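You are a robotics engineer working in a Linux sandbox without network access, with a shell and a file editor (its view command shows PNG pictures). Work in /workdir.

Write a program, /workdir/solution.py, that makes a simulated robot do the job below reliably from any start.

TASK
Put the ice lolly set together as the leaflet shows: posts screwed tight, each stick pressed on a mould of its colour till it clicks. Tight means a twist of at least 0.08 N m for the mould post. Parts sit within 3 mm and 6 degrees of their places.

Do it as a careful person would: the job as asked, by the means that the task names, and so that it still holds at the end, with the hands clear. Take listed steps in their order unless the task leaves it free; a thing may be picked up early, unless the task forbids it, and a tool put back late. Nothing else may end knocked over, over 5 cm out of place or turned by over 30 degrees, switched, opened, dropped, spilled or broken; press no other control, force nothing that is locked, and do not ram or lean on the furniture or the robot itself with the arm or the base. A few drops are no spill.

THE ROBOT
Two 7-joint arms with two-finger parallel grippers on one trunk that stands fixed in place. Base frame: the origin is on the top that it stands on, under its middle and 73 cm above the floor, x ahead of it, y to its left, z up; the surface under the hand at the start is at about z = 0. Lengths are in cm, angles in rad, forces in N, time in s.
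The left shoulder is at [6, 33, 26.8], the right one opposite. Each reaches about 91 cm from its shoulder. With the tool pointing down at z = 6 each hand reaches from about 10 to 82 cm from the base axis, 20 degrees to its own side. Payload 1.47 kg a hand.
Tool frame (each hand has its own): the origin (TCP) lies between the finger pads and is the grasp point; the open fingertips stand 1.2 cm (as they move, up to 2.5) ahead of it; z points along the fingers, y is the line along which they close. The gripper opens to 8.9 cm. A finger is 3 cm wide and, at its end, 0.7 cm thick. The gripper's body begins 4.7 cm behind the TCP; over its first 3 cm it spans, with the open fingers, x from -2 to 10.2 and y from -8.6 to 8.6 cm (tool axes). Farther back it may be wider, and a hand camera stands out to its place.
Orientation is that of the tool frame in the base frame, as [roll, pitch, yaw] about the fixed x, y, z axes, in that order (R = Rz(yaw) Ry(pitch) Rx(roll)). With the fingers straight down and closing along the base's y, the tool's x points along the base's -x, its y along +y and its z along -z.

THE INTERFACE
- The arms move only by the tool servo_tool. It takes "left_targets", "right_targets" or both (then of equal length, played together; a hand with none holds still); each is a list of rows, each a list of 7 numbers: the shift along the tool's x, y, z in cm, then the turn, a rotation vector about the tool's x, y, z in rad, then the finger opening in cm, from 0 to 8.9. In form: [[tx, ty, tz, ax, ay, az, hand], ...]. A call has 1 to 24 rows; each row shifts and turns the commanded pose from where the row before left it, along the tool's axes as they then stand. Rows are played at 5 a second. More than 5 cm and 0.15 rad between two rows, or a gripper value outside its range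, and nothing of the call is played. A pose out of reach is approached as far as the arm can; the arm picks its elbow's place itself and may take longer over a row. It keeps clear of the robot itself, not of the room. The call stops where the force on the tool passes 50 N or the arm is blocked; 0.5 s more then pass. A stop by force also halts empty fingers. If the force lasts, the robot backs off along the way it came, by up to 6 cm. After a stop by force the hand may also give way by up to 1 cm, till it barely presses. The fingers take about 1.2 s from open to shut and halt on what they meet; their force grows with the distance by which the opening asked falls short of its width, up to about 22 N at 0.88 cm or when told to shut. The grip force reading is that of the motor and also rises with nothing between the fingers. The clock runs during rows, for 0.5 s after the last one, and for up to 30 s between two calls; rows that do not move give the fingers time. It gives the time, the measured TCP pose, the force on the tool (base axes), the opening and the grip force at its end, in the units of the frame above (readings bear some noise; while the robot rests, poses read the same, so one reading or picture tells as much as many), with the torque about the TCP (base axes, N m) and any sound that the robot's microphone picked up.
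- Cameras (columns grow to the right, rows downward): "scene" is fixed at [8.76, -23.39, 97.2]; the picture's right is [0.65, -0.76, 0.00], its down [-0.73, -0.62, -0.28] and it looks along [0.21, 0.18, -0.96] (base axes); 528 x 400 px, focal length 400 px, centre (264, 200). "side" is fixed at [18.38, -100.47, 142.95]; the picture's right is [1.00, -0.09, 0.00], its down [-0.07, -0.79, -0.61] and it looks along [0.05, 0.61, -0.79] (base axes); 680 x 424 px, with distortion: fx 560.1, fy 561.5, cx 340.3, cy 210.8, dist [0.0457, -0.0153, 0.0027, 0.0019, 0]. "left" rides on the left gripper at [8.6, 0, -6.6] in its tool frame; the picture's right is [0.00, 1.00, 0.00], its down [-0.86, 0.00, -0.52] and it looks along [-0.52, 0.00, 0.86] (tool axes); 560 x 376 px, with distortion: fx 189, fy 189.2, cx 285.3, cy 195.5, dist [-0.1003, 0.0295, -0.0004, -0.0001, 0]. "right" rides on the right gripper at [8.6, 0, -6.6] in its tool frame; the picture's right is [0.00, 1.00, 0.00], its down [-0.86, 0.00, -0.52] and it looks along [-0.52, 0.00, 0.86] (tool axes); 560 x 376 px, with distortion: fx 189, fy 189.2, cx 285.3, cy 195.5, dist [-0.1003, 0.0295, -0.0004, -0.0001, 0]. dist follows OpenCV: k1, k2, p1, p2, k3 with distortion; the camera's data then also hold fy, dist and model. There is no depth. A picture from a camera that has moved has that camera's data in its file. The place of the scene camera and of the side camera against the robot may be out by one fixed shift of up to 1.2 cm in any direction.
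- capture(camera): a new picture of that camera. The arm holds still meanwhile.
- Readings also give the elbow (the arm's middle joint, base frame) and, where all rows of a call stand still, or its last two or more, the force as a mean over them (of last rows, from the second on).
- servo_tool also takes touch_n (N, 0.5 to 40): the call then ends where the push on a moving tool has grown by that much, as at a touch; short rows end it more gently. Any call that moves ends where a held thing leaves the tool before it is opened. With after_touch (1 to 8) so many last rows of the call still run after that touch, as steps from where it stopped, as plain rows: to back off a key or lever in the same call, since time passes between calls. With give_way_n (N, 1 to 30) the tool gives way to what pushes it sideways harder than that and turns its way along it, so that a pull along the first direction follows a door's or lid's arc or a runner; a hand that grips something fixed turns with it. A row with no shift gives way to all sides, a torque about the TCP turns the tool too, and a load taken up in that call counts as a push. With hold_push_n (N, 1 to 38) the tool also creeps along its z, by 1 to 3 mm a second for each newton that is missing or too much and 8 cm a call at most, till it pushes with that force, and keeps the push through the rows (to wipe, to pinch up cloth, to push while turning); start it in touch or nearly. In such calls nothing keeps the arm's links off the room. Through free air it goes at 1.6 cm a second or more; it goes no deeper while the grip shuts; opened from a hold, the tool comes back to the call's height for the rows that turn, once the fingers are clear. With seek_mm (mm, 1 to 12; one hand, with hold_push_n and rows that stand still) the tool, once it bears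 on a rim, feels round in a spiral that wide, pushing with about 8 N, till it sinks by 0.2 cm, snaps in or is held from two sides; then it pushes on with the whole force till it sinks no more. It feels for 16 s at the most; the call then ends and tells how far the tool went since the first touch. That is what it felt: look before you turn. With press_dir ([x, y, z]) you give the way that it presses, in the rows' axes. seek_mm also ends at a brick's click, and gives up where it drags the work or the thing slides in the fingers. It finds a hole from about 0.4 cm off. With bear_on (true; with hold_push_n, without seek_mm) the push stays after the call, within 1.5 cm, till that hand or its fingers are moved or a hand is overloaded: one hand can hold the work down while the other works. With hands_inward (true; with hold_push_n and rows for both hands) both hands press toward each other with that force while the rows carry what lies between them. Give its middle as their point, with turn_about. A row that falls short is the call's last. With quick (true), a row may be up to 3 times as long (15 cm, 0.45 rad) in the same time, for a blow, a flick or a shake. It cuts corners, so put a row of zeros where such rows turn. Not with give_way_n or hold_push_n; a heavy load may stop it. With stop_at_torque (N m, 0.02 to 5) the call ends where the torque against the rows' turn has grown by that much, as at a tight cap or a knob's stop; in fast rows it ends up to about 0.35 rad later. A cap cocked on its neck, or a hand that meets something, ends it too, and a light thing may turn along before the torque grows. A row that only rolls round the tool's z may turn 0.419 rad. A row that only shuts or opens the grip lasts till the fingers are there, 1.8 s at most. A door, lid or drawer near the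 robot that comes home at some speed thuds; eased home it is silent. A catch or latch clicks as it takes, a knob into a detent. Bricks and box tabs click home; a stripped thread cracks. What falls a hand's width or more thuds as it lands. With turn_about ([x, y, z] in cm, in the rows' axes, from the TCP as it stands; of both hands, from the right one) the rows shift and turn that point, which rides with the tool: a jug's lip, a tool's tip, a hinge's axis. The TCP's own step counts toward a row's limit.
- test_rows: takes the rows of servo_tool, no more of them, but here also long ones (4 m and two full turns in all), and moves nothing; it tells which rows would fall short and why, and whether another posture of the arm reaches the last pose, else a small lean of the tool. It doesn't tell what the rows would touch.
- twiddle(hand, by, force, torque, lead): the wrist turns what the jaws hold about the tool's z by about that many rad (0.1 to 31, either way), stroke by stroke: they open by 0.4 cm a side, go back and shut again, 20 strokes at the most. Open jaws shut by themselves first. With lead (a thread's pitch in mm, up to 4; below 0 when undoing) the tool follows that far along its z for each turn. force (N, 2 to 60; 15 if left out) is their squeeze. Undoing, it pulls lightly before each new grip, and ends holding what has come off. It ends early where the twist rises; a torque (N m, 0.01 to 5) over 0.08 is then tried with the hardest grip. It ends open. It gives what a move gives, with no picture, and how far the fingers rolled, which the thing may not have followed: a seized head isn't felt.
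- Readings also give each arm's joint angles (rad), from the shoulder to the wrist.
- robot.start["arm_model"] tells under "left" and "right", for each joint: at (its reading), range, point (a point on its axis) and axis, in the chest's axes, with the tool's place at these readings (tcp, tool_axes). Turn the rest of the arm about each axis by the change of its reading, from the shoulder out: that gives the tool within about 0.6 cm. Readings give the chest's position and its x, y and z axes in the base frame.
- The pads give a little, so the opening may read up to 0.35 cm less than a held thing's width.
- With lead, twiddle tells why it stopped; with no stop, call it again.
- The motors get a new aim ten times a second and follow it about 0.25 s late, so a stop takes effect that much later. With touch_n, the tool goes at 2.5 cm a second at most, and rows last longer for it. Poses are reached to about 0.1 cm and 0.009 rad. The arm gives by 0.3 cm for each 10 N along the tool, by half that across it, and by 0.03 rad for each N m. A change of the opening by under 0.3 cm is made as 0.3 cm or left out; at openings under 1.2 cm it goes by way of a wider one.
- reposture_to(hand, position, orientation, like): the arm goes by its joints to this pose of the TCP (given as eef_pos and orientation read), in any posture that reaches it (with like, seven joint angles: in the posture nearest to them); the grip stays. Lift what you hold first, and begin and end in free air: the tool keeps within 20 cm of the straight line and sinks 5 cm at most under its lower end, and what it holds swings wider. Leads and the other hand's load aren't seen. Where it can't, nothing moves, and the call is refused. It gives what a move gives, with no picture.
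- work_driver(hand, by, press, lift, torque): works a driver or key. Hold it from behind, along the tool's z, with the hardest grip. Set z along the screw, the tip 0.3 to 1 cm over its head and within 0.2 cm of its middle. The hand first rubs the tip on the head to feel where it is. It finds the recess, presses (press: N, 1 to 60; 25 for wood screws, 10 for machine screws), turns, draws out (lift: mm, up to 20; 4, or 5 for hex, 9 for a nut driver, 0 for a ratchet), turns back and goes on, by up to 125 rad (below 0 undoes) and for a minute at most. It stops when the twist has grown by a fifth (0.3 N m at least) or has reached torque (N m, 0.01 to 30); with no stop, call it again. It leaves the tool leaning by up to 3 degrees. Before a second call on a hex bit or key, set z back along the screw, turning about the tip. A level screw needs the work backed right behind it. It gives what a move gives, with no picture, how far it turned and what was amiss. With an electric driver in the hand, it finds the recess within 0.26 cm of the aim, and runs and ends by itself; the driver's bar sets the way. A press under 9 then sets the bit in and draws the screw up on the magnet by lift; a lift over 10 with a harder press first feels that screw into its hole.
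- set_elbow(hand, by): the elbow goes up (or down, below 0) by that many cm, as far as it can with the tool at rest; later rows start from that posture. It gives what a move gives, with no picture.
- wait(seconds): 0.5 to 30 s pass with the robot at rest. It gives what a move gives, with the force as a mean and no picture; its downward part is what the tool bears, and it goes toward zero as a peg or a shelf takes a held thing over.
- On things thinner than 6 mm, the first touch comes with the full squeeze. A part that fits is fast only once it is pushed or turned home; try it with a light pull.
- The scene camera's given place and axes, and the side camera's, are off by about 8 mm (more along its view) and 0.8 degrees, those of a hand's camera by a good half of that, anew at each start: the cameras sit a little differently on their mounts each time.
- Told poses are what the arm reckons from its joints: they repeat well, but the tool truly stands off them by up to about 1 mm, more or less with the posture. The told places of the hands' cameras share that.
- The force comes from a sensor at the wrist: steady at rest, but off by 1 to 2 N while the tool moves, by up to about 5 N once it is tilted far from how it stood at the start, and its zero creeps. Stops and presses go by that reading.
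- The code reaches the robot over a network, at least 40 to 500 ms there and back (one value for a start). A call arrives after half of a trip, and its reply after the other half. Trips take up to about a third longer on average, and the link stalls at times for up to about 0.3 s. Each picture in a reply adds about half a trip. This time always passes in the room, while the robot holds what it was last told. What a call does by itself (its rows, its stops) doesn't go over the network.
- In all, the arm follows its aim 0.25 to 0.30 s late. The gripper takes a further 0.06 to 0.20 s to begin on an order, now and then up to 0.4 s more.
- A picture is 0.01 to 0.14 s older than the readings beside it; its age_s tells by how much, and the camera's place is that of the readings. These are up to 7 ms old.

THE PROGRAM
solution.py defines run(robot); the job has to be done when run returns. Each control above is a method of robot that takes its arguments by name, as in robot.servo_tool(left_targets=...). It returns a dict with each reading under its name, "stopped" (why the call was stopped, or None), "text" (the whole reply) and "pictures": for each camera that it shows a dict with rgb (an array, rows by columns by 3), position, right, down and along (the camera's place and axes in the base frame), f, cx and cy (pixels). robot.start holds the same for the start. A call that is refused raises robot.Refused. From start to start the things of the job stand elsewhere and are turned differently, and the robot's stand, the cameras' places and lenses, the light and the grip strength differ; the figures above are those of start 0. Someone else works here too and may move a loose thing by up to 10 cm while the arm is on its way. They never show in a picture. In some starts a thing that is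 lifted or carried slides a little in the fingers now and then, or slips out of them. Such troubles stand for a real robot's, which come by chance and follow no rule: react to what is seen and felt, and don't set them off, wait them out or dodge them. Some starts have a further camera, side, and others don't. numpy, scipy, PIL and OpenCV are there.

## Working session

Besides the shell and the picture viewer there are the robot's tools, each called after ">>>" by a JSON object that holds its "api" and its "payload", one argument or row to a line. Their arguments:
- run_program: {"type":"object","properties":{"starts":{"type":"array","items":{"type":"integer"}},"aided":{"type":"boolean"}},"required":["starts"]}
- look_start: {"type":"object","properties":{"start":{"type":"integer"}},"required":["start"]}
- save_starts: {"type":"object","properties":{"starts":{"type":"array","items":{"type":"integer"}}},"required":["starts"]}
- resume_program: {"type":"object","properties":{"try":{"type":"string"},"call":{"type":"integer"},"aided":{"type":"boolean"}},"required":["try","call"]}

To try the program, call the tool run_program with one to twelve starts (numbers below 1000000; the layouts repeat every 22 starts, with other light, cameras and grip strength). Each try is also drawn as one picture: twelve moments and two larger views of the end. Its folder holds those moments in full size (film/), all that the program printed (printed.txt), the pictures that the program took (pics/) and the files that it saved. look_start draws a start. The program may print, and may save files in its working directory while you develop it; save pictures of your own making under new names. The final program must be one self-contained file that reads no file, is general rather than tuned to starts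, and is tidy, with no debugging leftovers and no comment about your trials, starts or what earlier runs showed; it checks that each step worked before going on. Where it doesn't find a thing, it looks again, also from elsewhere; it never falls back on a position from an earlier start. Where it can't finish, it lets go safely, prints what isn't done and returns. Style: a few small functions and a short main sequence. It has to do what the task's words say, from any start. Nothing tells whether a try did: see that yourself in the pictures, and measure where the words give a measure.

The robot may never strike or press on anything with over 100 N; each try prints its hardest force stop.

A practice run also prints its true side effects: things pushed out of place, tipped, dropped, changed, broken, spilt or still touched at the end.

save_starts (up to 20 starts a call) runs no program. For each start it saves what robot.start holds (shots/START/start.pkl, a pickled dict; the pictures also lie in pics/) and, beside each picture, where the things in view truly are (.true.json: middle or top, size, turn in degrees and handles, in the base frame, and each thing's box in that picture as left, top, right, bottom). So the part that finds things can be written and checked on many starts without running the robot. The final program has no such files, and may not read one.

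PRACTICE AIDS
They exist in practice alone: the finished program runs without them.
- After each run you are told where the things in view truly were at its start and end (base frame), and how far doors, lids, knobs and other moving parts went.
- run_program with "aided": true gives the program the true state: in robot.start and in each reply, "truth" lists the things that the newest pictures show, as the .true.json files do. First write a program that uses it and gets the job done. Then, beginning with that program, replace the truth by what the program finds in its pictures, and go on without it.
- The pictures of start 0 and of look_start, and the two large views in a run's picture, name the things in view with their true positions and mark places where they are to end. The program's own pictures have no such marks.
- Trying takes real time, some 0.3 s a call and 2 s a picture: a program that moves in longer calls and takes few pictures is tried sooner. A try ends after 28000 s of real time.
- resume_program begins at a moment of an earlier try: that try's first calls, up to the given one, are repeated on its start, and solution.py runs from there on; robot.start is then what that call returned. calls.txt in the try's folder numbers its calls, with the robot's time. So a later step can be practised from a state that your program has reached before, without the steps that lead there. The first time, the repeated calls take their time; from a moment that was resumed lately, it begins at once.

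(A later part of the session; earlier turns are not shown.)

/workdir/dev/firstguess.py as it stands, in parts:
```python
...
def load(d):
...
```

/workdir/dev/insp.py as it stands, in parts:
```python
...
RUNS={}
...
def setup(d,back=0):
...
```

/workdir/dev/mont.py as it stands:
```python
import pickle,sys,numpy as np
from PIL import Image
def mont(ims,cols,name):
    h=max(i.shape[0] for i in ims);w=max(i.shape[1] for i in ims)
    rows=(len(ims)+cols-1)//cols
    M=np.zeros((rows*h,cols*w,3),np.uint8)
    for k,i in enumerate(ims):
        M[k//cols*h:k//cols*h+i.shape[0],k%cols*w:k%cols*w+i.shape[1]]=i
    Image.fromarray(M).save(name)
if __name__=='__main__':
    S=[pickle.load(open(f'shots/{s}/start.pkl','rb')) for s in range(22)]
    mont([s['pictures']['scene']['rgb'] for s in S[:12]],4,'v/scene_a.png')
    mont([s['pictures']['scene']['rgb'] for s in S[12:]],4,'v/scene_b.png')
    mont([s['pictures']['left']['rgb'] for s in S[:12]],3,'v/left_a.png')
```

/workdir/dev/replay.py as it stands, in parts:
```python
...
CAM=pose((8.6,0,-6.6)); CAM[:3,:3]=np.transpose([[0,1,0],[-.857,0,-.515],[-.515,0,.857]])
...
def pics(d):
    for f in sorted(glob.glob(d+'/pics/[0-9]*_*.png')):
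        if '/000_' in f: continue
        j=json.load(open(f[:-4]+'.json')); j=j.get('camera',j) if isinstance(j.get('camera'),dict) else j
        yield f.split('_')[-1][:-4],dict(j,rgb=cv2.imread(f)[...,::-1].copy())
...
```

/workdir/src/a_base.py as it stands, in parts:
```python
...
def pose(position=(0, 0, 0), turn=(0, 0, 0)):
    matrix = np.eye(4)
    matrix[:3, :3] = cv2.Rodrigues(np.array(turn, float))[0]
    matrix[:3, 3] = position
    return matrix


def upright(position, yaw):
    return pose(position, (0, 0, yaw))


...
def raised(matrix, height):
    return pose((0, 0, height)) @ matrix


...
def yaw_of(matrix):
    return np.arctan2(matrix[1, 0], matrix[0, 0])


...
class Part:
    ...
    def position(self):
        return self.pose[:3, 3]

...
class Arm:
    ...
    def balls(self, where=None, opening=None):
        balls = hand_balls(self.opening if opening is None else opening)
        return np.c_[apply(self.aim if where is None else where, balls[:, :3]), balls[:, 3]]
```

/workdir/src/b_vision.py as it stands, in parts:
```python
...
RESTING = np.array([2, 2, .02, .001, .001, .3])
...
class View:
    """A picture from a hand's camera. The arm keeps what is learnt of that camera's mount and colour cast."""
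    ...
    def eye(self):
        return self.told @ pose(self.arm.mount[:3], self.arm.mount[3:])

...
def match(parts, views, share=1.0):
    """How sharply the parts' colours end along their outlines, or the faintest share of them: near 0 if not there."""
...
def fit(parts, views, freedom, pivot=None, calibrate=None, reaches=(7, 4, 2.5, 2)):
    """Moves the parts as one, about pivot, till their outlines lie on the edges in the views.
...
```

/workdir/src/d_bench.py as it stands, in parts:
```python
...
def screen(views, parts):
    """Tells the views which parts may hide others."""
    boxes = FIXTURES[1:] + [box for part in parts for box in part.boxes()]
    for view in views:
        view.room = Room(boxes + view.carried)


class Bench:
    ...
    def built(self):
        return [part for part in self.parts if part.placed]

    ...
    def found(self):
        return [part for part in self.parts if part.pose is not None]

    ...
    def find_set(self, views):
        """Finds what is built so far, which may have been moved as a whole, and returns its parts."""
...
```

View /workdir/v/d262.png

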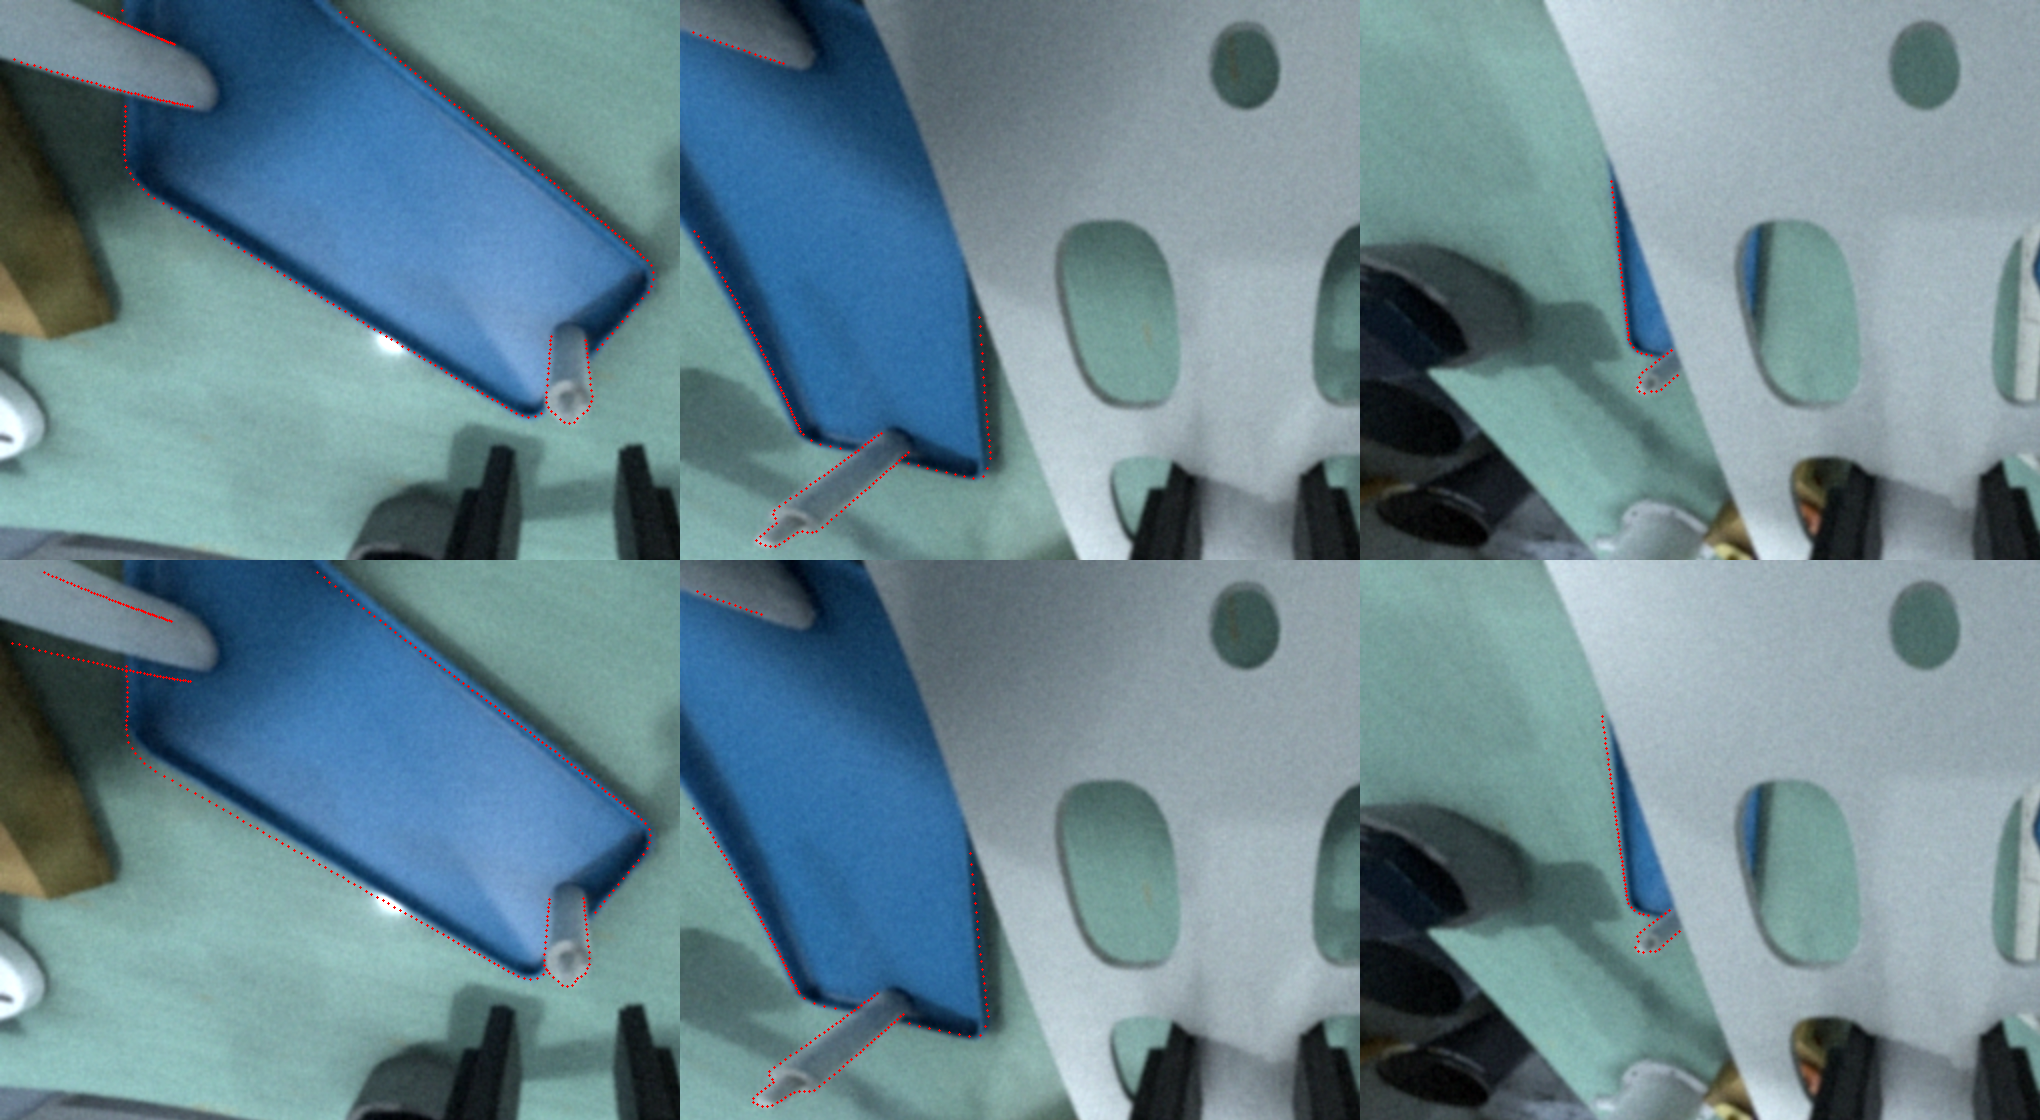

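```bash
cd /workdir && cat dev/insp7.py; echo ------; cat dev/insp5.py; ls runs/089_start261/pics | grep png | tail -12 | tr '\n' ' '; echo; ls runs/089_start266/pics | grep png | tail -28 | tr '\n' ' '; echo;  ls runs/089_start268/pics | grep png | tail -18 | tr '\n' ' '
```

```text
import sys; sys.path.insert(0,'/workdir/dev')
from insp import *
FULL=list(S.BACKDROP)
for d in RUNS:
    calls=[l.split()[3] for l in open(d+'/calls.txt')]; n=0; starts=[]
    for i,c in enumerate(calls):
        if c=='capture':
            if calls[i:i+7]==['capture','servo_tool']*3+['capture'] and n>40: starts.append(n)
            n+=1
    starts=[s for s in starts if s+1 not in starts]
    if len(starts)<2: continue
    b,arm,views=setup(d,n-starts[0]-4); sticks=[p for p in b.parts if p.kind=='stick']; S.BACKDROP[:]=[]
    fit(b.parts,views,RESTING,calibrate=arm,reaches=(12,7,4,3,2)); fit(b.parts, views, RESTING, calibrate=arm, reaches=(4, 3, 2))
    for k in sticks: fit([k],views,RESTING)
    P=list(pics(d))
    for j in range(starts[0]+4,starts[1],2):
        side,pic=P[j]; a=getattr(b,side); eye=pose(pic['position']); eye[:3,:3]=np.transpose([pic['right'],pic['down'],pic['along']])
        v=View(a,pic,a.balls(eye@inv(CAM),2.2)[:-2]); screen([v],b.parts); tool=v.told@inv(CAM); s=min(sticks,key=lambda s:norm(s.position[:2]-tool[:2,3])); keep=s.pose; out=[]
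        for back in([],FULL):
            S.BACKDROP[:]=back; q=fit([s],[v],RESTING); out.append('%s q %.2f'%(10*(tool[:3,:3].T@(s.position-keep[:3,3]))[:2],q)); s.pose=keep
        S.BACKDROP[:]=[]; before=[p.pose for p in b.parts]; fit(b.parts,[v],RESTING,reaches=(12,7,4,2.5,2)); sh=10*(tool[:3,:3].T@(s.position-keep[:3,3]))[:2]
        for p,w in zip(b.parts,before): p.pose=w
        print(d[-12:],side,sticks.index(s),'alone',out[0],'with backdrop',out[1],'whole set',sh)
------
import sys; sys.path.insert(0,'/workdir/dev')
from insp import *
np.set_printoptions(precision=2)
b,arm,_=setup('/workdir/runs/083_start259'); P=list(pics(sys.argv[1]))[-14:]; sticks=[p for p in b.parts if p.kind=='stick']
def V(k,w=2.2):
    side,pic=P[k]; a=getattr(b,side); eye=pose(pic['position']); eye[:3,:3]=np.transpose([pic['right'],pic['down'],pic['along']])
    v=View(a,pic,a.balls(eye@inv(CAM),w)[:-2]); v.tool=v.told@inv(CAM); screen([v],b.parts); return v
views=[V(k,8.9) for k in range(6)]
fit(b.parts,views,RESTING,calibrate=arm,reaches=(7,4,3,2)); fit(b.parts, views, RESTING, calibrate=arm, reaches=(4, 3, 2)); fit([b.base],views[:2],RESTING,reaches=(3,2))
for s in (b.deck,*sticks): fit([s],views,RESTING)
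B=b.base.pose.copy(); print('base',B[:2,3],'mount',arm.mount); crops=[]
for v in views:
    s=Part('stick',sticks[0].colour,sticks[0].pose); keep=sticks[0].pose; q=fit([sticks[0]],[v],RESTING); print('  single',10*(apply(inv(B),sticks[0].position)-sticks[0].seat[:3,3])[:2],'%.1f'%np.degrees(yaw_of(inv(B)@sticks[0].pose)),'q %.2f'%q); sticks[0].pose=keep
for k in(6,7):
    v=V(k); t=inv(B)@v.tool; print(P[k][0],'tool',t[:3,3],'z axis',t[:3,2],'yaw %.1f'%np.degrees(yaw_of(t)),'polar',v.arm.polar(v.tool))
    fit(b.parts,[v],RESTING,reaches=(4,2.5,2)); print('   base by this view',10*(inv(B)@b.base.pose)[:2,3]); screen([v],b.parts)
    keep=sticks[0].pose; q=fit([sticks[0]],[v],RESTING); print('   stick',apply(inv(B),sticks[0].position),'%.1f'%np.degrees(yaw_of(inv(B)@sticks[0].pose)),q)
    c=v.project(apply(sticks[0].pose,[(0,0,7)]))[0].astype(int); x,y=c; im=cv2.resize(v.picture['rgb'][y-50:y+50,x-60:x+60,::-1],None,fx=6,fy=6,interpolation=cv2.INTER_CUBIC)
    for px in v.outline(sticks[0])[1]: cv2.circle(im,tuple(((px-(x-60,y-50)+.5)*6).astype(int)),2,(255,255,0),-1)
    crops.append(im); sticks[0].pose=keep
cv2.imwrite('/workdir/v/nudge.png',np.hstack(crops))
433_right.png 441_right.png 447_right.png 455_right.png 463_right.png 465_right.png 478_right.png 480_right.png 482_right.png 484_right.png 486_right.png 488_right.png 
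415_right.png 422_right.png 429_right.png 436_right.png 443_right.png 451_right.png 457_right.png 464_right.png 479_right.png 481_right.png 483_right.png 485_right.png 487_right.png 490_right.png 494_right.png 507_right.png 511_right.png 525_right.png 529_right.png 540_right.png 544_right.png 553_right.png 555_right.png 557_right.png 559_right.png 562_right.png 564_right.png 566_right.png 
444_right.png 450_right.png 457_right.png 465_right.png 481_right.png 483_right.png 485_right.png 487_right.png 489_right.png 491_right.png 495_right.png 505_right.png 507_right.png 509_right.png 511_right.png 513_right.png 515_right.png 517_right.png 
```

```bash
cd /workdir && cat dev/insp.py; cat > dev/insp8.py <<'E'
import sys; sys.path.insert(0,'/workdir/dev')
from insp import *
np.set_printoptions(precision=1)
for d in sorted(glob.glob('/workdir/runs/089_start*')):
    b,arm,views=setup(d); sticks=[p for p in b.parts if p.kind=='stick']
    def V(side,pic):
        a=getattr(b,side); eye=pose(pic['position']); eye[:3,:3]=np.transpose([pic['right'],pic['down'],pic['along']])
        v=View(a,pic,a.balls(eye@inv(CAM),2.2)[:-2]); screen([v],b.parts); return v
    views=[V(*p) for p in list(pics(d))[-6:]]
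    fit(b.parts,views,RESTING,calibrate=arm,reaches=(12,7,4,3,2)); fit(b.parts, views, RESTING, calibrate=arm, reaches=(4, 3, 2)); fit([b.base],views[:2],RESTING,reaches=(3,2))
    for s in (b.deck,*sticks): fit([s],views,RESTING)
    off=np.array([10*(inv(b.base.pose@s.seat)@s.pose)[:2,3] for s in sticks])
    print(d[-3:],arm.side,'base',b.base.position[:2].round(2).tolist(),'%.1f'%np.degrees(yaw_of(b.base.pose)),'deck',10*(inv(b.base.pose)@b.deck.pose)[:2,3],'x',off[:,0],'y',off[:,1],'max %.1f'%norm(off,axis=1).max(),flush=True)
    if '261' in d: print([s.position[:2].round(2).tolist() for s in sticks])
E
python dev/insp8.py
```

```text
"""offline replay of the last inspection; stores views and truth for experiments"""
import sys; sys.path.insert(0,'/workdir/dev')
from replay import *
import os
RUNS={}
for f,pre in(('ends2','081'),('ends3','082'),('ends4','083')):
    for line in open(f'/workdir/dev/{f}.txt'):
        RUNS[f'/workdir/runs/{pre}_start'+line.split('|')[0]]=line
def truth(line):
    name, base, deck, moulds, posts, sticks = line.split('|')
    num = lambda s, n: np.array(s.split(), float).reshape(-1, n)
    b=num(base,3)[0]; p=num(posts,2); c=(b[:2]+p.sum(0))/3
    yp=np.degrees(np.arctan2(*(p[1]-p[0])[::-1])); yaw=np.radians(np.clip(yp,b[2]-.5,b[2]+.5))
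    return upright((*c,0),yaw+np.pi),num(deck,3)[0],num(moulds,3),num(sticks,3),p
def setup(d,back=0):
    f=f'/tmp/cal_{d.split("/")[-1]}.pkl'
    if not os.path.exists(f):
        b=bench(d)
        try: b.survey()
        except Exception: return None
        pickle.dump([(a.mount,a.white) for a in b.arms],open(f,'wb'))
    b=Job(R())
    for a,(m,w) in zip(b.arms,pickle.load(open(f,'rb'))): a.mount,a.white=m,w
    T,*_=truth(RUNS[d]); b.base.pose=T
    for p in b.parts[1:]:
        p.seat=b.seats(p)[0]; p.pose=T@p.seat; p.placed=True
    views=[]
    for side,pic in list(pics(d))[-4-back:][:4]:
        arm=getattr(b,side); eye=pose(pic['position']); eye[:3,:3]=np.transpose([pic['right'],pic['down'],pic['along']])
        views.append(View(arm,pic,arm.balls(eye@inv(CAM),2.2)[:-2]))
    screen(views,b.parts); return b,arm,views
def true_offsets(d,b):
    T,deck,moulds,sticks,posts=truth(RUNS[d]); out={}
    for kind,rows in(('stick',sticks),('mould',moulds),('deck',deck[None]),('post',posts)):
        l=apply(inv(T),np.c_[rows[:,:2],np.zeros(len(rows))])[:,:2]
        out[kind]=np.array([10*min((l-p.seat[:2,3]),key=norm) for p in b.parts if p.kind==kind])
    return out
if __name__=='__main__':
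  E=[];DD=[]
  for d in RUNS:
    if not (r:=setup(d)): continue
    b,arm,views=r; tr=true_offsets(d,b); sticks=[p for p in b.parts if p.kind=='stick']
    fit(b.parts,views,RESTING,calibrate=arm,reaches=(7,4,3,2)); fit(b.parts, views, RESTING, calibrate=arm, reaches=(4, 3, 2))
    for s in sticks: fit([s],views,RESTING)
    seen=np.array([10*(apply(inv(b.base.pose),s.position)-s.seat[:3,3])[:2] for s in sticks])
    fit([b.deck],views,RESTING,reaches=(3,2)); dk=10*apply(inv(b.base.pose),b.deck.position)[:2]
    e=tr['stick']-seen; E.append(e); DD.append(np.r_[e.mean(0),tr['deck'][0],dk])
    print(d[-12:],'seen max %.1f true max %.1f'%(norm(seen,axis=1).max(),norm(tr['stick'],axis=1).max()),'seen x',seen[:,0],'y',seen[:,1],'mean err',e.mean(0),'deck true',tr['deck'][0],'deck seen',dk)
  E=np.array(E); print('mean',E.mean((0,1)).round(2).tolist(),'sd common',E.mean(1).std(0).round(2).tolist(),'sd within',(E-E.mean(1,keepdims=True)).std((0,1)).round(2).tolist())Traceback (most recent call last):
  File "/workdir/dev/insp8.py", line 5, in <module>
    b,arm,views=setup(d); sticks=[p for p in b.parts if p.kind=='stick']
                ~~~~~^^^
  File "/workdir/dev/insp.py", line 24, in setup
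    T,*_=truth(RUNS[d]); b.base.pose=T
               ~~~~^^^
KeyError: '/workdir/runs/089_start260'
```

```bash
cd /workdir && sed -i "s/('ends4','083'))/('ends4','083'),('ends5','089'))/" dev/insp.py && time python dev/insp8.py
```

```text
260 right base [25.23, -12.98] 103.3 deck [-0.8  0.6] x [-1.  -1.2 -1.7 -1.  -1.3 -0.4] y [-0.1  0.2 -0.6  0.3  0.   1. ] max 1.8
261 right base [24.93, -1.12] 99.3 deck [-0.3  0.4] x [-1.6 -0.6 -0.3 -1.5 -0.4  0.9] y [ 0.4  0.3 -0.4  0.2  0.2 -0.7] max 1.7
[[21.44, 3.81], [26.57, 4.76], [22.41, -1.57], [27.5, -0.85], [23.26, -7.11], [28.46, -6.13]]
262 left base [24.21, 3.21] 69.2 deck [-0.9  0.4] x [-1.  -1.5 -0.6 -0.8 -1.5 -0.7] y [-1.   0.5 -1.2 -0.5 -0.4 -0.1] max 1.6
263 right base [26.43, -11.47] 84.5 deck [-0.5 -0.1] x [-0.7 -0.2 -1.2 -0.8 -0.3 -0.7] y [-0.  -0.1 -0.9  0.  -0.2  0.7] max 1.5
264 right base [28.86, -1.21] 90.8 deck [-0.3  0. ] x [-0.3  0.4 -0.2 -0.7 -0.3  0.5] y [-0.5  1.3 -0.2  1.   0.2  0.8] max 1.4
265 right base [31.29, -0.58] 97.6 deck [-0.9  0.9] x [-0.9 -0.6  0.4 -1.1  1.2  0.1] y [-0.2  0.7  0.1  1.2  0.4  0.9] max 1.6
266 right base [24.34, -3.05] 91.5 deck [-1.3  0.1] x [-1.1 -0.6 -1.1 -1.1 -0.1 -1.4] y [-1.7 -0.2  0.  -0.3 -0.9 -0.1] max 2.0
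267 right base [24.74, -10.77] 96.8 deck [-0.4  0.3] x [-0.1 -1.  -0.1 -0.4 -0.2 -0.2] y [ 0.1  0.4  0.   0.3 -0.2  0.3] max 1.1
268 right base [27.54, -5.59] 83.3 deck [-0.7  1.1] x [-1.1 -0.5  0.3 -0.8 -0.2 -1. ] y [-0.3  0.3  0.   0.8  0.5  0.8] max 1.3
269 right base [28.37, -20.6] 92.1 deck [-0.1  1. ] x [-0.1 -0.4  1.1 -1.5 -0.6 -0.4] y [ 0.7  1.5 -0.3  0.8 -0.2  1. ] max 1.8
270 right base [30.67, -23.26] 97.4 deck [ 0.1 -0.2] x [ 0.1 -0.6  0.9  0.9 -0.1  0.9] y [-0.8  0.8 -1.1  0.1  0.1  0.6] max 1.4
273 right base [25.13, -11.94] 102.0 deck [0.4 0.3] x [-0.1 -0.3  0.8  0.5 -0.8  0.8] y [ 0.2  0.3 -0.1 -0.1 -0.5  0. ] max 1.0
real	1m57.614s
user	1m56.670s
sys	0m0.720s
```

```bash
cd /workdir && cat > dev/bounds.py <<'E'
"""what the rounded truth allows: worst offset (mm) of any mould or stick, sampled over the rounding intervals"""
import sys, numpy as np
rng=np.random.default_rng(0); slots=np.array([(x,y) for x in (5.6,0,-5.6) for y in (2.6,-2.6)])
for line in sys.stdin:
    name, base, deck, moulds, posts, sticks = line.split('|'); num=lambda s,n: np.array(s.split(),float).reshape(-1,n)
    B=num(base,3)[0]+rng.uniform(-1,1,(200000,3))*[.05,.05,.5]; a=np.radians(B[:,2]); u=np.c_[np.cos(a),np.sin(a)]; P=num(posts,2)
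    ok=np.ones(len(B),bool)
    for p in P:
        s=np.sign((p-B[0,:2])@u[0]); ok&=(abs(B[:,:2]+9.9*s*u-p)<.06).all(1)
    B,u=B[ok][:4000],u[ok][:4000]; v=np.c_[-u[:,1],u[:,0]]; worst=np.zeros(len(B))
    if not len(B): print(name,'none'); continue
    for r in np.vstack([num(moulds,3),num(sticks,3)]):
        q=r[:2]+rng.uniform(-.05,.05,(len(B),2))-B[:,:2]; l=np.c_[(q*u).sum(1),(q*v).sum(1)]
        worst=np.maximum(worst,10*np.linalg.norm(l[:,None]-slots,axis=2).min(1))
    print(name,'worst %.1f (%.1f to %.1f), share over 3 mm %.2f'%(np.median(worst),worst.min(),worst.max(),(worst>3).mean()))
E
python dev/bounds.py < dev/ends5.txt; python dev/bounds.py < dev/ends4.txt
python - <<'E'
import sys; sys.path.insert(0,'/workdir/dev')
from mont import mont
import numpy as np, cv2
from PIL import Image
def L(d,n):
    im=np.array(Image.open(f'/workdir/runs/089_start{d}/pics/{n}.png').convert('RGB')); im=np.ascontiguousarray(im)
    cv2.putText(im,f'{d} {n}',(5,18),0,.6,(255,255,0),2); return im
mont([L(269,n) for n in '204_right 240_right 252_right 258_right 260_right 267_right'.split()],3,'/workdir/v/m269.png')
E
```

```text
260 worst 2.2 (1.3 to 3.0), share over 3 mm 0.00
261 worst 2.8 (2.0 to 3.6), share over 3 mm 0.32
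262 worst 2.2 (1.4 to 2.8), share over 3 mm 0.00
263 worst 2.4 (1.6 to 3.3), share over 3 mm 0.01
264 worst 2.0 (1.1 to 2.8), share over 3 mm 0.00
265 worst 1.8 (1.1 to 2.8), share over 3 mm 0.00
266 worst 2.3 (1.5 to 3.0), share over 3 mm 0.00
267 worst 2.0 (1.3 to 2.9), share over 3 mm 0.00
268 worst 1.9 (1.2 to 2.8), share over 3 mm 0.00
269 worst 2.4 (1.4 to 3.4), share over 3 mm 0.03
270 worst 2.0 (1.2 to 3.0), share over 3 mm 0.00
273 worst 1.9 (1.1 to 2.9), share over 3 mm 0.00
246 worst 1.9 (1.3 to 2.5), share over 3 mm 0.00
255 worst 2.9 (2.2 to 3.8), share over 3 mm 0.44
256 worst 1.8 (1.1 to 2.4), share over 3 mm 0.00
257 worst 3.0 (2.2 to 3.7), share over 3 mm 0.49
258 worst 2.3 (1.4 to 3.2), share over 3 mm 0.01
259 worst 2.4 (1.4 to 3.5), share over 3 mm 0.06
```

View /workdir/v/m269.png

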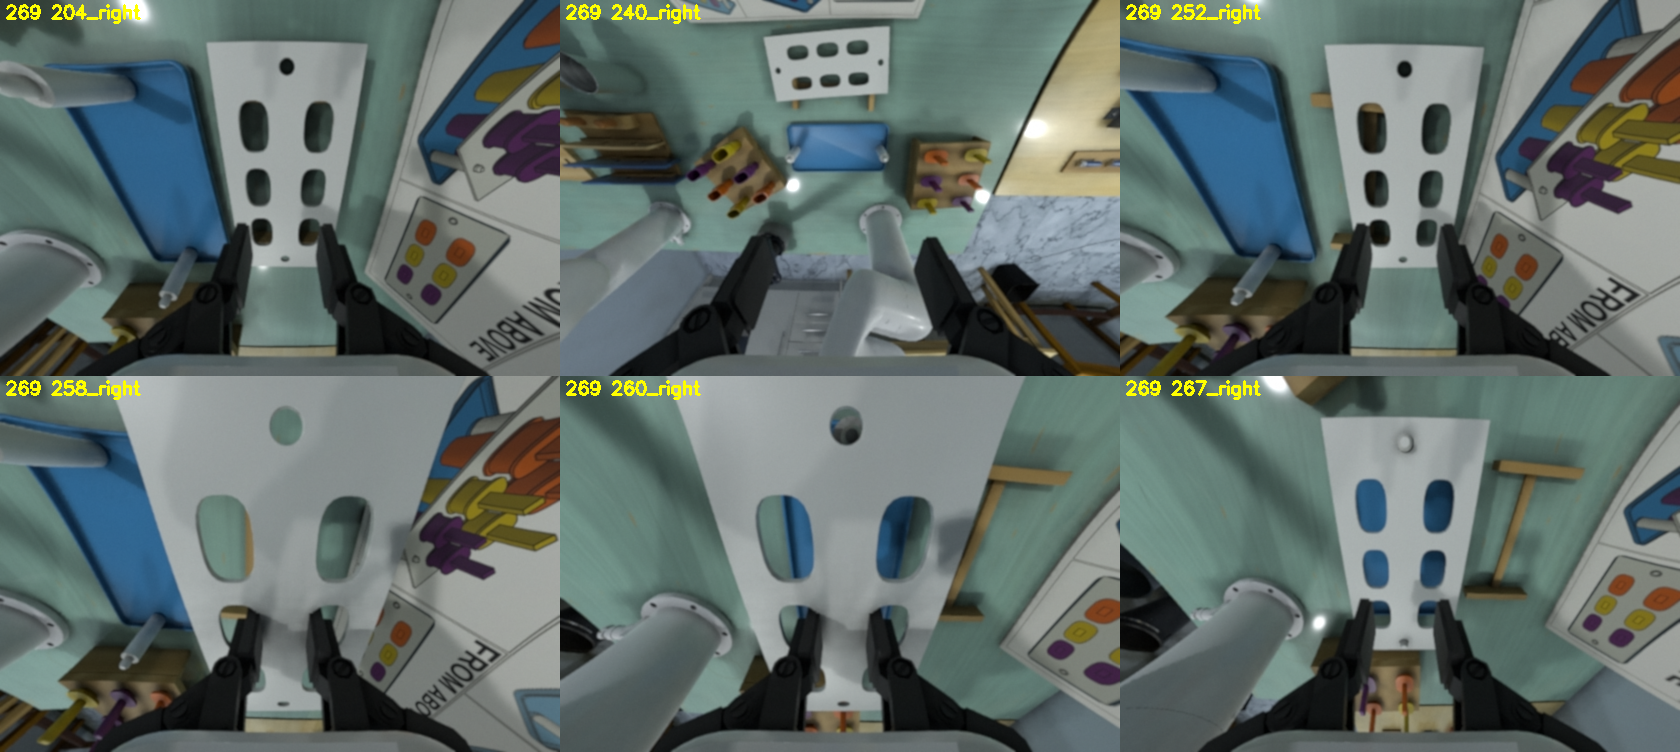

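```bash
cd /workdir && cat > dev/deckstage.py <<'E'
import sys; sys.path.insert(0,'/workdir/dev')
from insp import *
np.set_printoptions(precision=1)
for d in list(RUNS)[int(sys.argv[1])::2]:
    if not (r:=setup(d)): continue
    b=r[0]
    for p in b.parts[1:]:
        if p.kind!='post': p.placed,p.pose=False,None
    P=list(pics(d))
    def tool(k):
        pic=P[k][1]; eye=pose(pic['position']); eye[:3,:3]=np.transpose([pic['right'],pic['down'],pic['along']]); return eye@inv(CAM)
    def white(k):
        a=getattr(b,P[k][0]); im=P[k][1]['rgb'][20:190,200:370]/a.white; g=im.mean(2); return (((im.max(2)-im.min(2))<.15*g)&(g>.45)).mean()
    k=next(k for k in range(18,len(P)) if white(k)>.7 and abs(tool(k)[2,3]-tool(k-1)[2,3]-1)<.5 and norm((tool(k)-tool(k-1))[:2,3])<.6)
    def V(k,w,load=None):
        a=getattr(b,P[k][0]); a.pose,a.load=tool(k),load
        if load: load.pose=a.pose@a.held
        v=View(a,P[k][1],a.balls(a.pose,w)[:-2]); a.load=None; screen([v],b.found()); return v
    j=max(j for j in range(k-1) if 11<tool(j)[2,3]<13.5 and tool(j)[2,2]<-.99 and min(norm((p.position-tool(j)[:3,3])[:2]) for p in b.built()[1:])<3.5)
    first=V(j,3); fit(b.built(),[first],RESTING,reaches=(20,12,7,4,2.5,2)); q0=match(b.built(),[first],1/3); clear=b.base.pose
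    arm=getattr(b,P[k][0]); t=raised(tool(k-1),-8); b.deck.pose=upright((*t[:2,3],2),yaw_of(t)); v=V(k-1,4.3); fit([b.deck],[v],RESTING); arm.held=inv(t)@b.deck.pose
    v1=V(k,2.9,b.deck); fit(b.built(),[v1],RESTING,reaches=(12,7,4,2.5,2)); doubt=match(b.built(),[v1],1/3)<.25
    if doubt and tool(k+1)[2,3]>tool(k)[2,3]+10: b.find_set([v1,V(k+1,2.9,b.deck)])
    screen([v1],b.found()); start=[p.pose for p in b.built()]; out=[]
    def off(): e=inv(clear)@b.base.pose; return '%s %5.2f deg'%(10*e[:2,3],np.degrees(yaw_of(e)))
    out.append('alone '+off())
    for reaches in((3,2),(7,4,2.5,2)):
        for p,w in zip(b.built(),start): p.pose=w
        q=fit(b.built(),[v1,first],RESTING,reaches=reaches); out.append(off()+' q %.2f'%q)
    print(d[-12:],j,k,P[j][0][0]+P[k][0][0],'q0 %.2f'%q0,'doubt' if doubt else '     ',*out,sep=' | ',flush=True)
E
(python dev/deckstage.py 0 > /tmp/ds0.txt 2>&1 &) ; python dev/deckstage.py 1 > /tmp/ds1.txt 2>&1; sleep 8; sort /tmp/ds0.txt /tmp/ds1.txt
```

```text
    j=max(j for j in range(k-1) if 11<tool(j)[2,3]<13.5 and tool(j)[2,2]<-.99 and min(norm((p.position-tool(j)[:3,3])[:2]) for p in b.built()[1:])<3.5)
    j=max(j for j in range(k-1) if 11<tool(j)[2,3]<13.5 and tool(j)[2,2]<-.99 and min(norm((p.position-tool(j)[:3,3])[:2]) for p in b.built()[1:])<3.5)
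  File "/workdir/dev/deckstage.py", line 19, in <module>
  File "/workdir/dev/deckstage.py", line 19, in <module>
Traceback (most recent call last):
Traceback (most recent call last):
ValueError: max() iterable argument is empty
ValueError: max() iterable argument is empty
```

```bash
cd /workdir && python - <<'E'
import sys; sys.path.insert(0,'/workdir/dev')
from insp import *
for d in ('/workdir/runs/089_start262','/workdir/runs/089_start260'):
  for k,(s,pic) in list(enumerate(pics(d)))[12:27]:
    eye=pose(pic['position']); eye[:3,:3]=np.transpose([pic['right'],pic['down'],pic['along']]); t=eye@inv(CAM); print(k,s,t[:3,3],t[:3,2])
E
```

```text
12 left [41.  13.8 14.5] [-0. -0. -1.]
13 left [29.  11.5 10.3] [-0.  0. -1.]
14 left [29.  11.5 24.3] [-0. -0. -1.]
15 left [29.  11.3 14. ] [ 0.  0. -1.]
16 right [ 48.3 -18.6  14.6] [ 0. -0. -1.]
17 right [20.5 -6.6 10.5] [ 0.  0. -1.]
18 right [20.3 -6.2 13.9] [-0.  0. -1.]
19 right [20.3 -6.2 27.9] [-0.  0. -1.]
20 right [43.3 -1.3 11.4] [ 0. -0. -1.]
21 right [43.3 -1.3 12.5] [ 0. -0. -1.]
22 right [43.3 -1.3 26.5] [ 0. -0. -1.]
23 right [23.6  3.3 11.6] [-0. -0. -1.]
24 left [33.1 22.  38.1] [-0.  0. -1.]
25 left [23.1 22.  30.1] [-0.  0. -1.]
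26 left [42.1 22.  30.1] [-0.  0. -1.]
12 left [41.5  2.5 14.5] [ 0. -0. -1.]
13 left [23.5 -2.9 10.3] [-0.  0. -1.]
14 left [23.6 -3.2 14.3] [ 0. -0. -1.]
15 right [ 47.3 -27.9  14.6] [ 0. -0. -1.]
16 right [ 26.5 -22.8  10.6] [ 0.  0. -1.]
17 right [ 27.3 -22.7  14.2] [ 0.  0. -1.]
18 right [ 41.2 -12.6  11.6] [ 0.  0. -1.]
19 right [ 41.2 -12.6  12.6] [ 0.  0. -1.]
20 right [ 25.  -12.9  11.6] [ 0.  0. -1.]
21 right [ 25.  -12.9  15.6] [ 0.  0. -1.]
22 left [13.1 15.1 17.6] [ 0.  0. -1.]
23 left [ 27.5 -12.3  18.4] [ 0.  0. -1.]
24 left [ 27.5 -12.3  17.5] [ 0.  0. -1.]
25 left [19.  15.2 17.6] [ 0.  0. -1.]
26 left [26.2 -7.1 18.4] [ 0.  0. -1.]
```

```bash
cd /workdir && sed -i 's/if 11<tool(j)\[2,3\]<13.5/if 13<tool(j)[2,3]<15/' dev/deckstage.py; (python dev/deckstage.py 0 > /tmp/ds0.txt 2>&1 &) ; python dev/deckstage.py 1 > /tmp/ds1.txt 2>&1; sleep 8; sort /tmp/ds0.txt /tmp/ds1.txt
```

```text
                                                                                         ~~~~~~~~~~~^^^^^^^^^
                                                                                         ~~~~~~~~~~~^^^^^^^^^
                                                 ~~~~~~~~~~^^^^^^^^^^^^^^^^^^^^^^^^
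                                                 ~~~~~~~~~~^^^^^^^^^^^^^^^^^^^^^^^^
                                  ~~~~~~~~~~~^^^
                                  ~~~~~~~~~~~^^^
    allowed = (abs(GRID[..., 1] - self.centre[1]) < 50) & (GRID[..., 0] < self.centre[0] + depth)
    allowed = (abs(GRID[..., 1] - self.centre[1]) < 50) & (GRID[..., 0] < self.centre[0] + depth)
    guesses = [guess.pose for _, guess in spots(Part(top.kind, top.colour, rest), views, self.vacant([], 6.5), 3)]
    guesses = [guess.pose for _, guess in spots(Part(top.kind, top.colour, rest), views, self.vacant([], 6.5), 3)]
    if doubt and tool(k+1)[2,3]>tool(k)[2,3]+10: b.find_set([v1,V(k+1,2.9,b.deck)])
    if doubt and tool(k+1)[2,3]>tool(k)[2,3]+10: b.find_set([v1,V(k+1,2.9,b.deck)])
  File "/workdir/dev/deckstage.py", line 23, in <module>
  File "/workdir/dev/deckstage.py", line 23, in <module>
  File "/workdir/solution.py", line 786, in vacant
  File "/workdir/solution.py", line 786, in vacant
  File "/workdir/solution.py", line 839, in find_set
  File "/workdir/solution.py", line 839, in find_set
081_start240 | 17 | 19 | rr | q0 0.57 |       | alone [-1.1  1.4]  0.56 deg | [-0.4  0.4]  0.12 deg q 0.79 | [-0.4  0.3]  0.12 deg q 0.79
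081_start241 | 18 | 20 | rr | q0 0.49 |       | alone [-1.   1.5]  0.40 deg | [-0.8  0.2]  0.02 deg q 0.81 | [-0.8  0.2]  0.03 deg q 0.81
081_start242 | 17 | 19 | rr | q0 0.48 |       | alone [-0.   1.3]  0.20 deg | [-0.   0.2]  0.19 deg q 0.83 | [0.1 0.1]  0.18 deg q 0.82
081_start243 | 17 | 19 | rr | q0 0.60 |       | alone [-1.2  0.1]  0.34 deg | [-1.2  0.1]  0.20 deg q 0.88 | [-1.2  0.1]  0.20 deg q 0.88
081_start244 | 18 | 20 | rr | q0 0.42 |       | alone [0.6 1.4]  0.43 deg | [0.2 0. ]  0.09 deg q 0.85 | [0.2 0. ]  0.09 deg q 0.85
081_start245 | 18 | 20 | rr | q0 0.48 |       | alone [-3.1  3.1]  0.51 deg | [-0.3  0.1]  0.09 deg q 0.68 | [-0.2  0.1]  0.05 deg q 0.67
082_start246 | 33 | 35 | rr | q0 0.55 |       | alone [-0.2  0.7]  0.24 deg | [-0.3  0.1] -0.01 deg q 0.85 | [-0.3  0.1] -0.00 deg q 0.85
082_start247 | 17 | 19 | rr | q0 0.26 |       | alone [-0.7  1.2]  0.36 deg | [-0.6  0.9]  0.40 deg q 0.70 | [-0.6  0.9]  0.39 deg q 0.70
082_start248 | 18 | 20 | rr | q0 0.41 |       | alone [0.7 1.3]  0.06 deg | [0.4 0.1] -0.02 deg q 0.71 | [0.4 0.1] -0.03 deg q 0.71
082_start249 | 18 | 33 | rr | q0 0.41 |       | alone [0.5 0.6]  1.02 deg | [0.  0.2]  0.31 deg q 0.74 | [-0.   0.1]  0.30 deg q 0.74
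082_start250 | 19 | 21 | rr | q0 0.42 |       | alone [0.5 0.8]  0.44 deg | [0.5 0.1]  0.20 deg q 0.81 | [0.5 0.1]  0.20 deg q 0.81
082_start252 | 18 | 20 | rr | q0 0.45 |       | alone [-0.1  1.6]  0.37 deg | [0.1 0.3]  0.33 deg q 0.73 | [0.1 0. ]  0.09 deg q 0.72
082_start253 | 19 | 21 | rr | q0 0.55 |       | alone [-3.8  3.1] -0.01 deg | [-0.4  0.2] -0.09 deg q 0.78 | [-0.3  0.2] -0.07 deg q 0.77
083_start246 | 17 | 19 | rr | q0 0.52 |       | alone [-0.6 -0.2]  0.27 deg | [-0.8 -0. ]  0.03 deg q 0.82 | [-0.8 -0. ]  0.03 deg q 0.82
083_start256 | 17 | 19 | rr | q0 0.53 |       | alone [-0.4  0.5]  0.36 deg | [-0.5  0.1]  0.01 deg q 0.88 | [-0.4  0.1]  0.01 deg q 0.88
083_start258 | 19 | 21 | rr | q0 0.49 |       | alone [0.8 1.8]  0.65 deg | [0.2 0.4]  0.38 deg q 0.77 | [0.2 0.4]  0.36 deg q 0.77
089_start260 | 17 | 19 | rr | q0 0.52 |       | alone [1.3 1.9]  0.75 deg | [1.  0.5]  0.40 deg q 0.79 | [1.  0.5]  0.36 deg q 0.78
Traceback (most recent call last):
Traceback (most recent call last):
TypeError: 'NoneType' object is not subscriptable
TypeError: 'NoneType' object is not subscriptable
```

```bash
cd /workdir && sed -i 's/^    b=r\[0\]$/    b=r[0]; b.centre=b.base.position+(17,0,0)/' dev/deckstage.py; (python dev/deckstage.py 0 > /tmp/ds0.txt 2>&1 &) ; python dev/deckstage.py 1 > /tmp/ds1.txt 2>&1; sleep 8; sort /tmp/ds0.txt /tmp/ds1.txt | tail -22
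```

```text
082_start250 | 19 | 21 | rr | q0 0.42 |       | alone [0.5 0.8]  0.44 deg | [0.5 0.1]  0.20 deg q 0.81 | [0.5 0.1]  0.20 deg q 0.81
082_start252 | 18 | 20 | rr | q0 0.45 |       | alone [-0.1  1.6]  0.37 deg | [0.1 0.3]  0.33 deg q 0.73 | [0.1 0. ]  0.09 deg q 0.72
082_start253 | 19 | 21 | rr | q0 0.55 |       | alone [-3.8  3.1] -0.01 deg | [-0.4  0.2] -0.09 deg q 0.78 | [-0.3  0.2] -0.07 deg q 0.77
082_start254 | 19 | 21 | rr | q0 0.34 | doubt | alone [0.2 1.8] -0.17 deg | [-0.4  0.6]  0.08 deg q 0.66 | [-0.4  0. ]  0.05 deg q 0.65
083_start246 | 17 | 19 | rr | q0 0.52 |       | alone [-0.6 -0.2]  0.27 deg | [-0.8 -0. ]  0.03 deg q 0.82 | [-0.8 -0. ]  0.03 deg q 0.82
083_start255 | 19 | 21 | rr | q0 0.50 |       | alone [2.3 1.4]  0.47 deg | [2.2 0.3]  0.05 deg q 0.75 | [2.1 0.4]  0.08 deg q 0.75
083_start256 | 17 | 19 | rr | q0 0.53 |       | alone [-0.4  0.5]  0.36 deg | [-0.5  0.1]  0.01 deg q 0.88 | [-0.4  0.1]  0.01 deg q 0.88
083_start257 | 18 | 20 | rr | q0 0.26 |       | alone [1.6 2.2]  0.60 deg | [1.5 0.4]  0.35 deg q 0.69 | [1.5 0.3]  0.25 deg q 0.69
083_start258 | 19 | 21 | rr | q0 0.49 |       | alone [0.8 1.8]  0.65 deg | [0.2 0.4]  0.38 deg q 0.77 | [0.2 0.4]  0.36 deg q 0.77
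083_start259 | 18 | 20 | rr | q0 0.29 |       | alone [-2.6  1. ] -0.64 deg | [-2.1 -0. ] -0.40 deg q 0.75 | [-1.9 -0.1] -0.33 deg q 0.74
089_start260 | 17 | 19 | rr | q0 0.52 |       | alone [1.3 1.9]  0.75 deg | [1.  0.5]  0.40 deg q 0.79 | [1.  0.5]  0.36 deg q 0.78
089_start261 | 17 | 19 | rr | q0 0.55 |       | alone [1.6 1.2]  0.66 deg | [-0.   0.1]  0.03 deg q 0.74 | [-0.2  0.1]  0.02 deg q 0.75
089_start262 | 18 | 21 | rr | q0 0.50 | doubt | alone [-0.   3.8]  1.37 deg | [0.7 2.6]  1.47 deg q 0.45 | [0.4 0.2]  0.13 deg q 0.66
089_start263 | 17 | 19 | rr | q0 0.38 |       | alone [-0.3  0.8] -0.01 deg | [-0.6  0.1] -0.01 deg q 0.74 | [-0.6  0.1] -0.01 deg q 0.74
089_start264 | 17 | 19 | rr | q0 0.48 |       | alone [-0.4  1.6]  0.33 deg | [-0.6  0.3]  0.03 deg q 0.83 | [-0.6  0.3]  0.01 deg q 0.83
089_start265 | 18 | 20 | rr | q0 0.40 |       | alone [0.2 1.2]  0.38 deg | [0.  0.7]  0.29 deg q 0.84 | [0.  0.7]  0.28 deg q 0.84
089_start266 | 19 | 21 | ll | q0 0.41 | doubt | alone [-0.3  2.2] -0.48 deg | [-0.2  1.1] -0.21 deg q 0.76 | [-0.6  0.5]  0.15 deg q 0.74
089_start267 | 17 | 19 | rr | q0 0.34 |       | alone [-0.4  1.4]  0.37 deg | [-0.7  0.2]  0.08 deg q 0.75 | [-0.7  0.2]  0.08 deg q 0.75
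089_start268 | 17 | 19 | rr | q0 0.58 |       | alone [-0.3  1. ]  0.31 deg | [-0.3  0.1] -0.01 deg q 0.87 | [-0.3  0.1] -0.01 deg q 0.87
089_start269 | 18 | 33 | rr | q0 0.39 |       | alone [0.4 2.1]  0.93 deg | [0.6 0.5]  0.32 deg q 0.64 | [0.6 0.4]  0.27 deg q 0.64
089_start270 | 17 | 19 | rr | q0 0.41 |       | alone [-0.  1.] -0.22 deg | [-0.4  0.1] -0.05 deg q 0.79 | [-0.5  0.1] -0.05 deg q 0.79
089_start273 | 17 | 19 | rr | q0 0.49 |       | alone [0.7 1.2]  0.50 deg | [0.5 0.3]  0.34 deg q 0.76 | [0.5 0.3]  0.33 deg q 0.76
```

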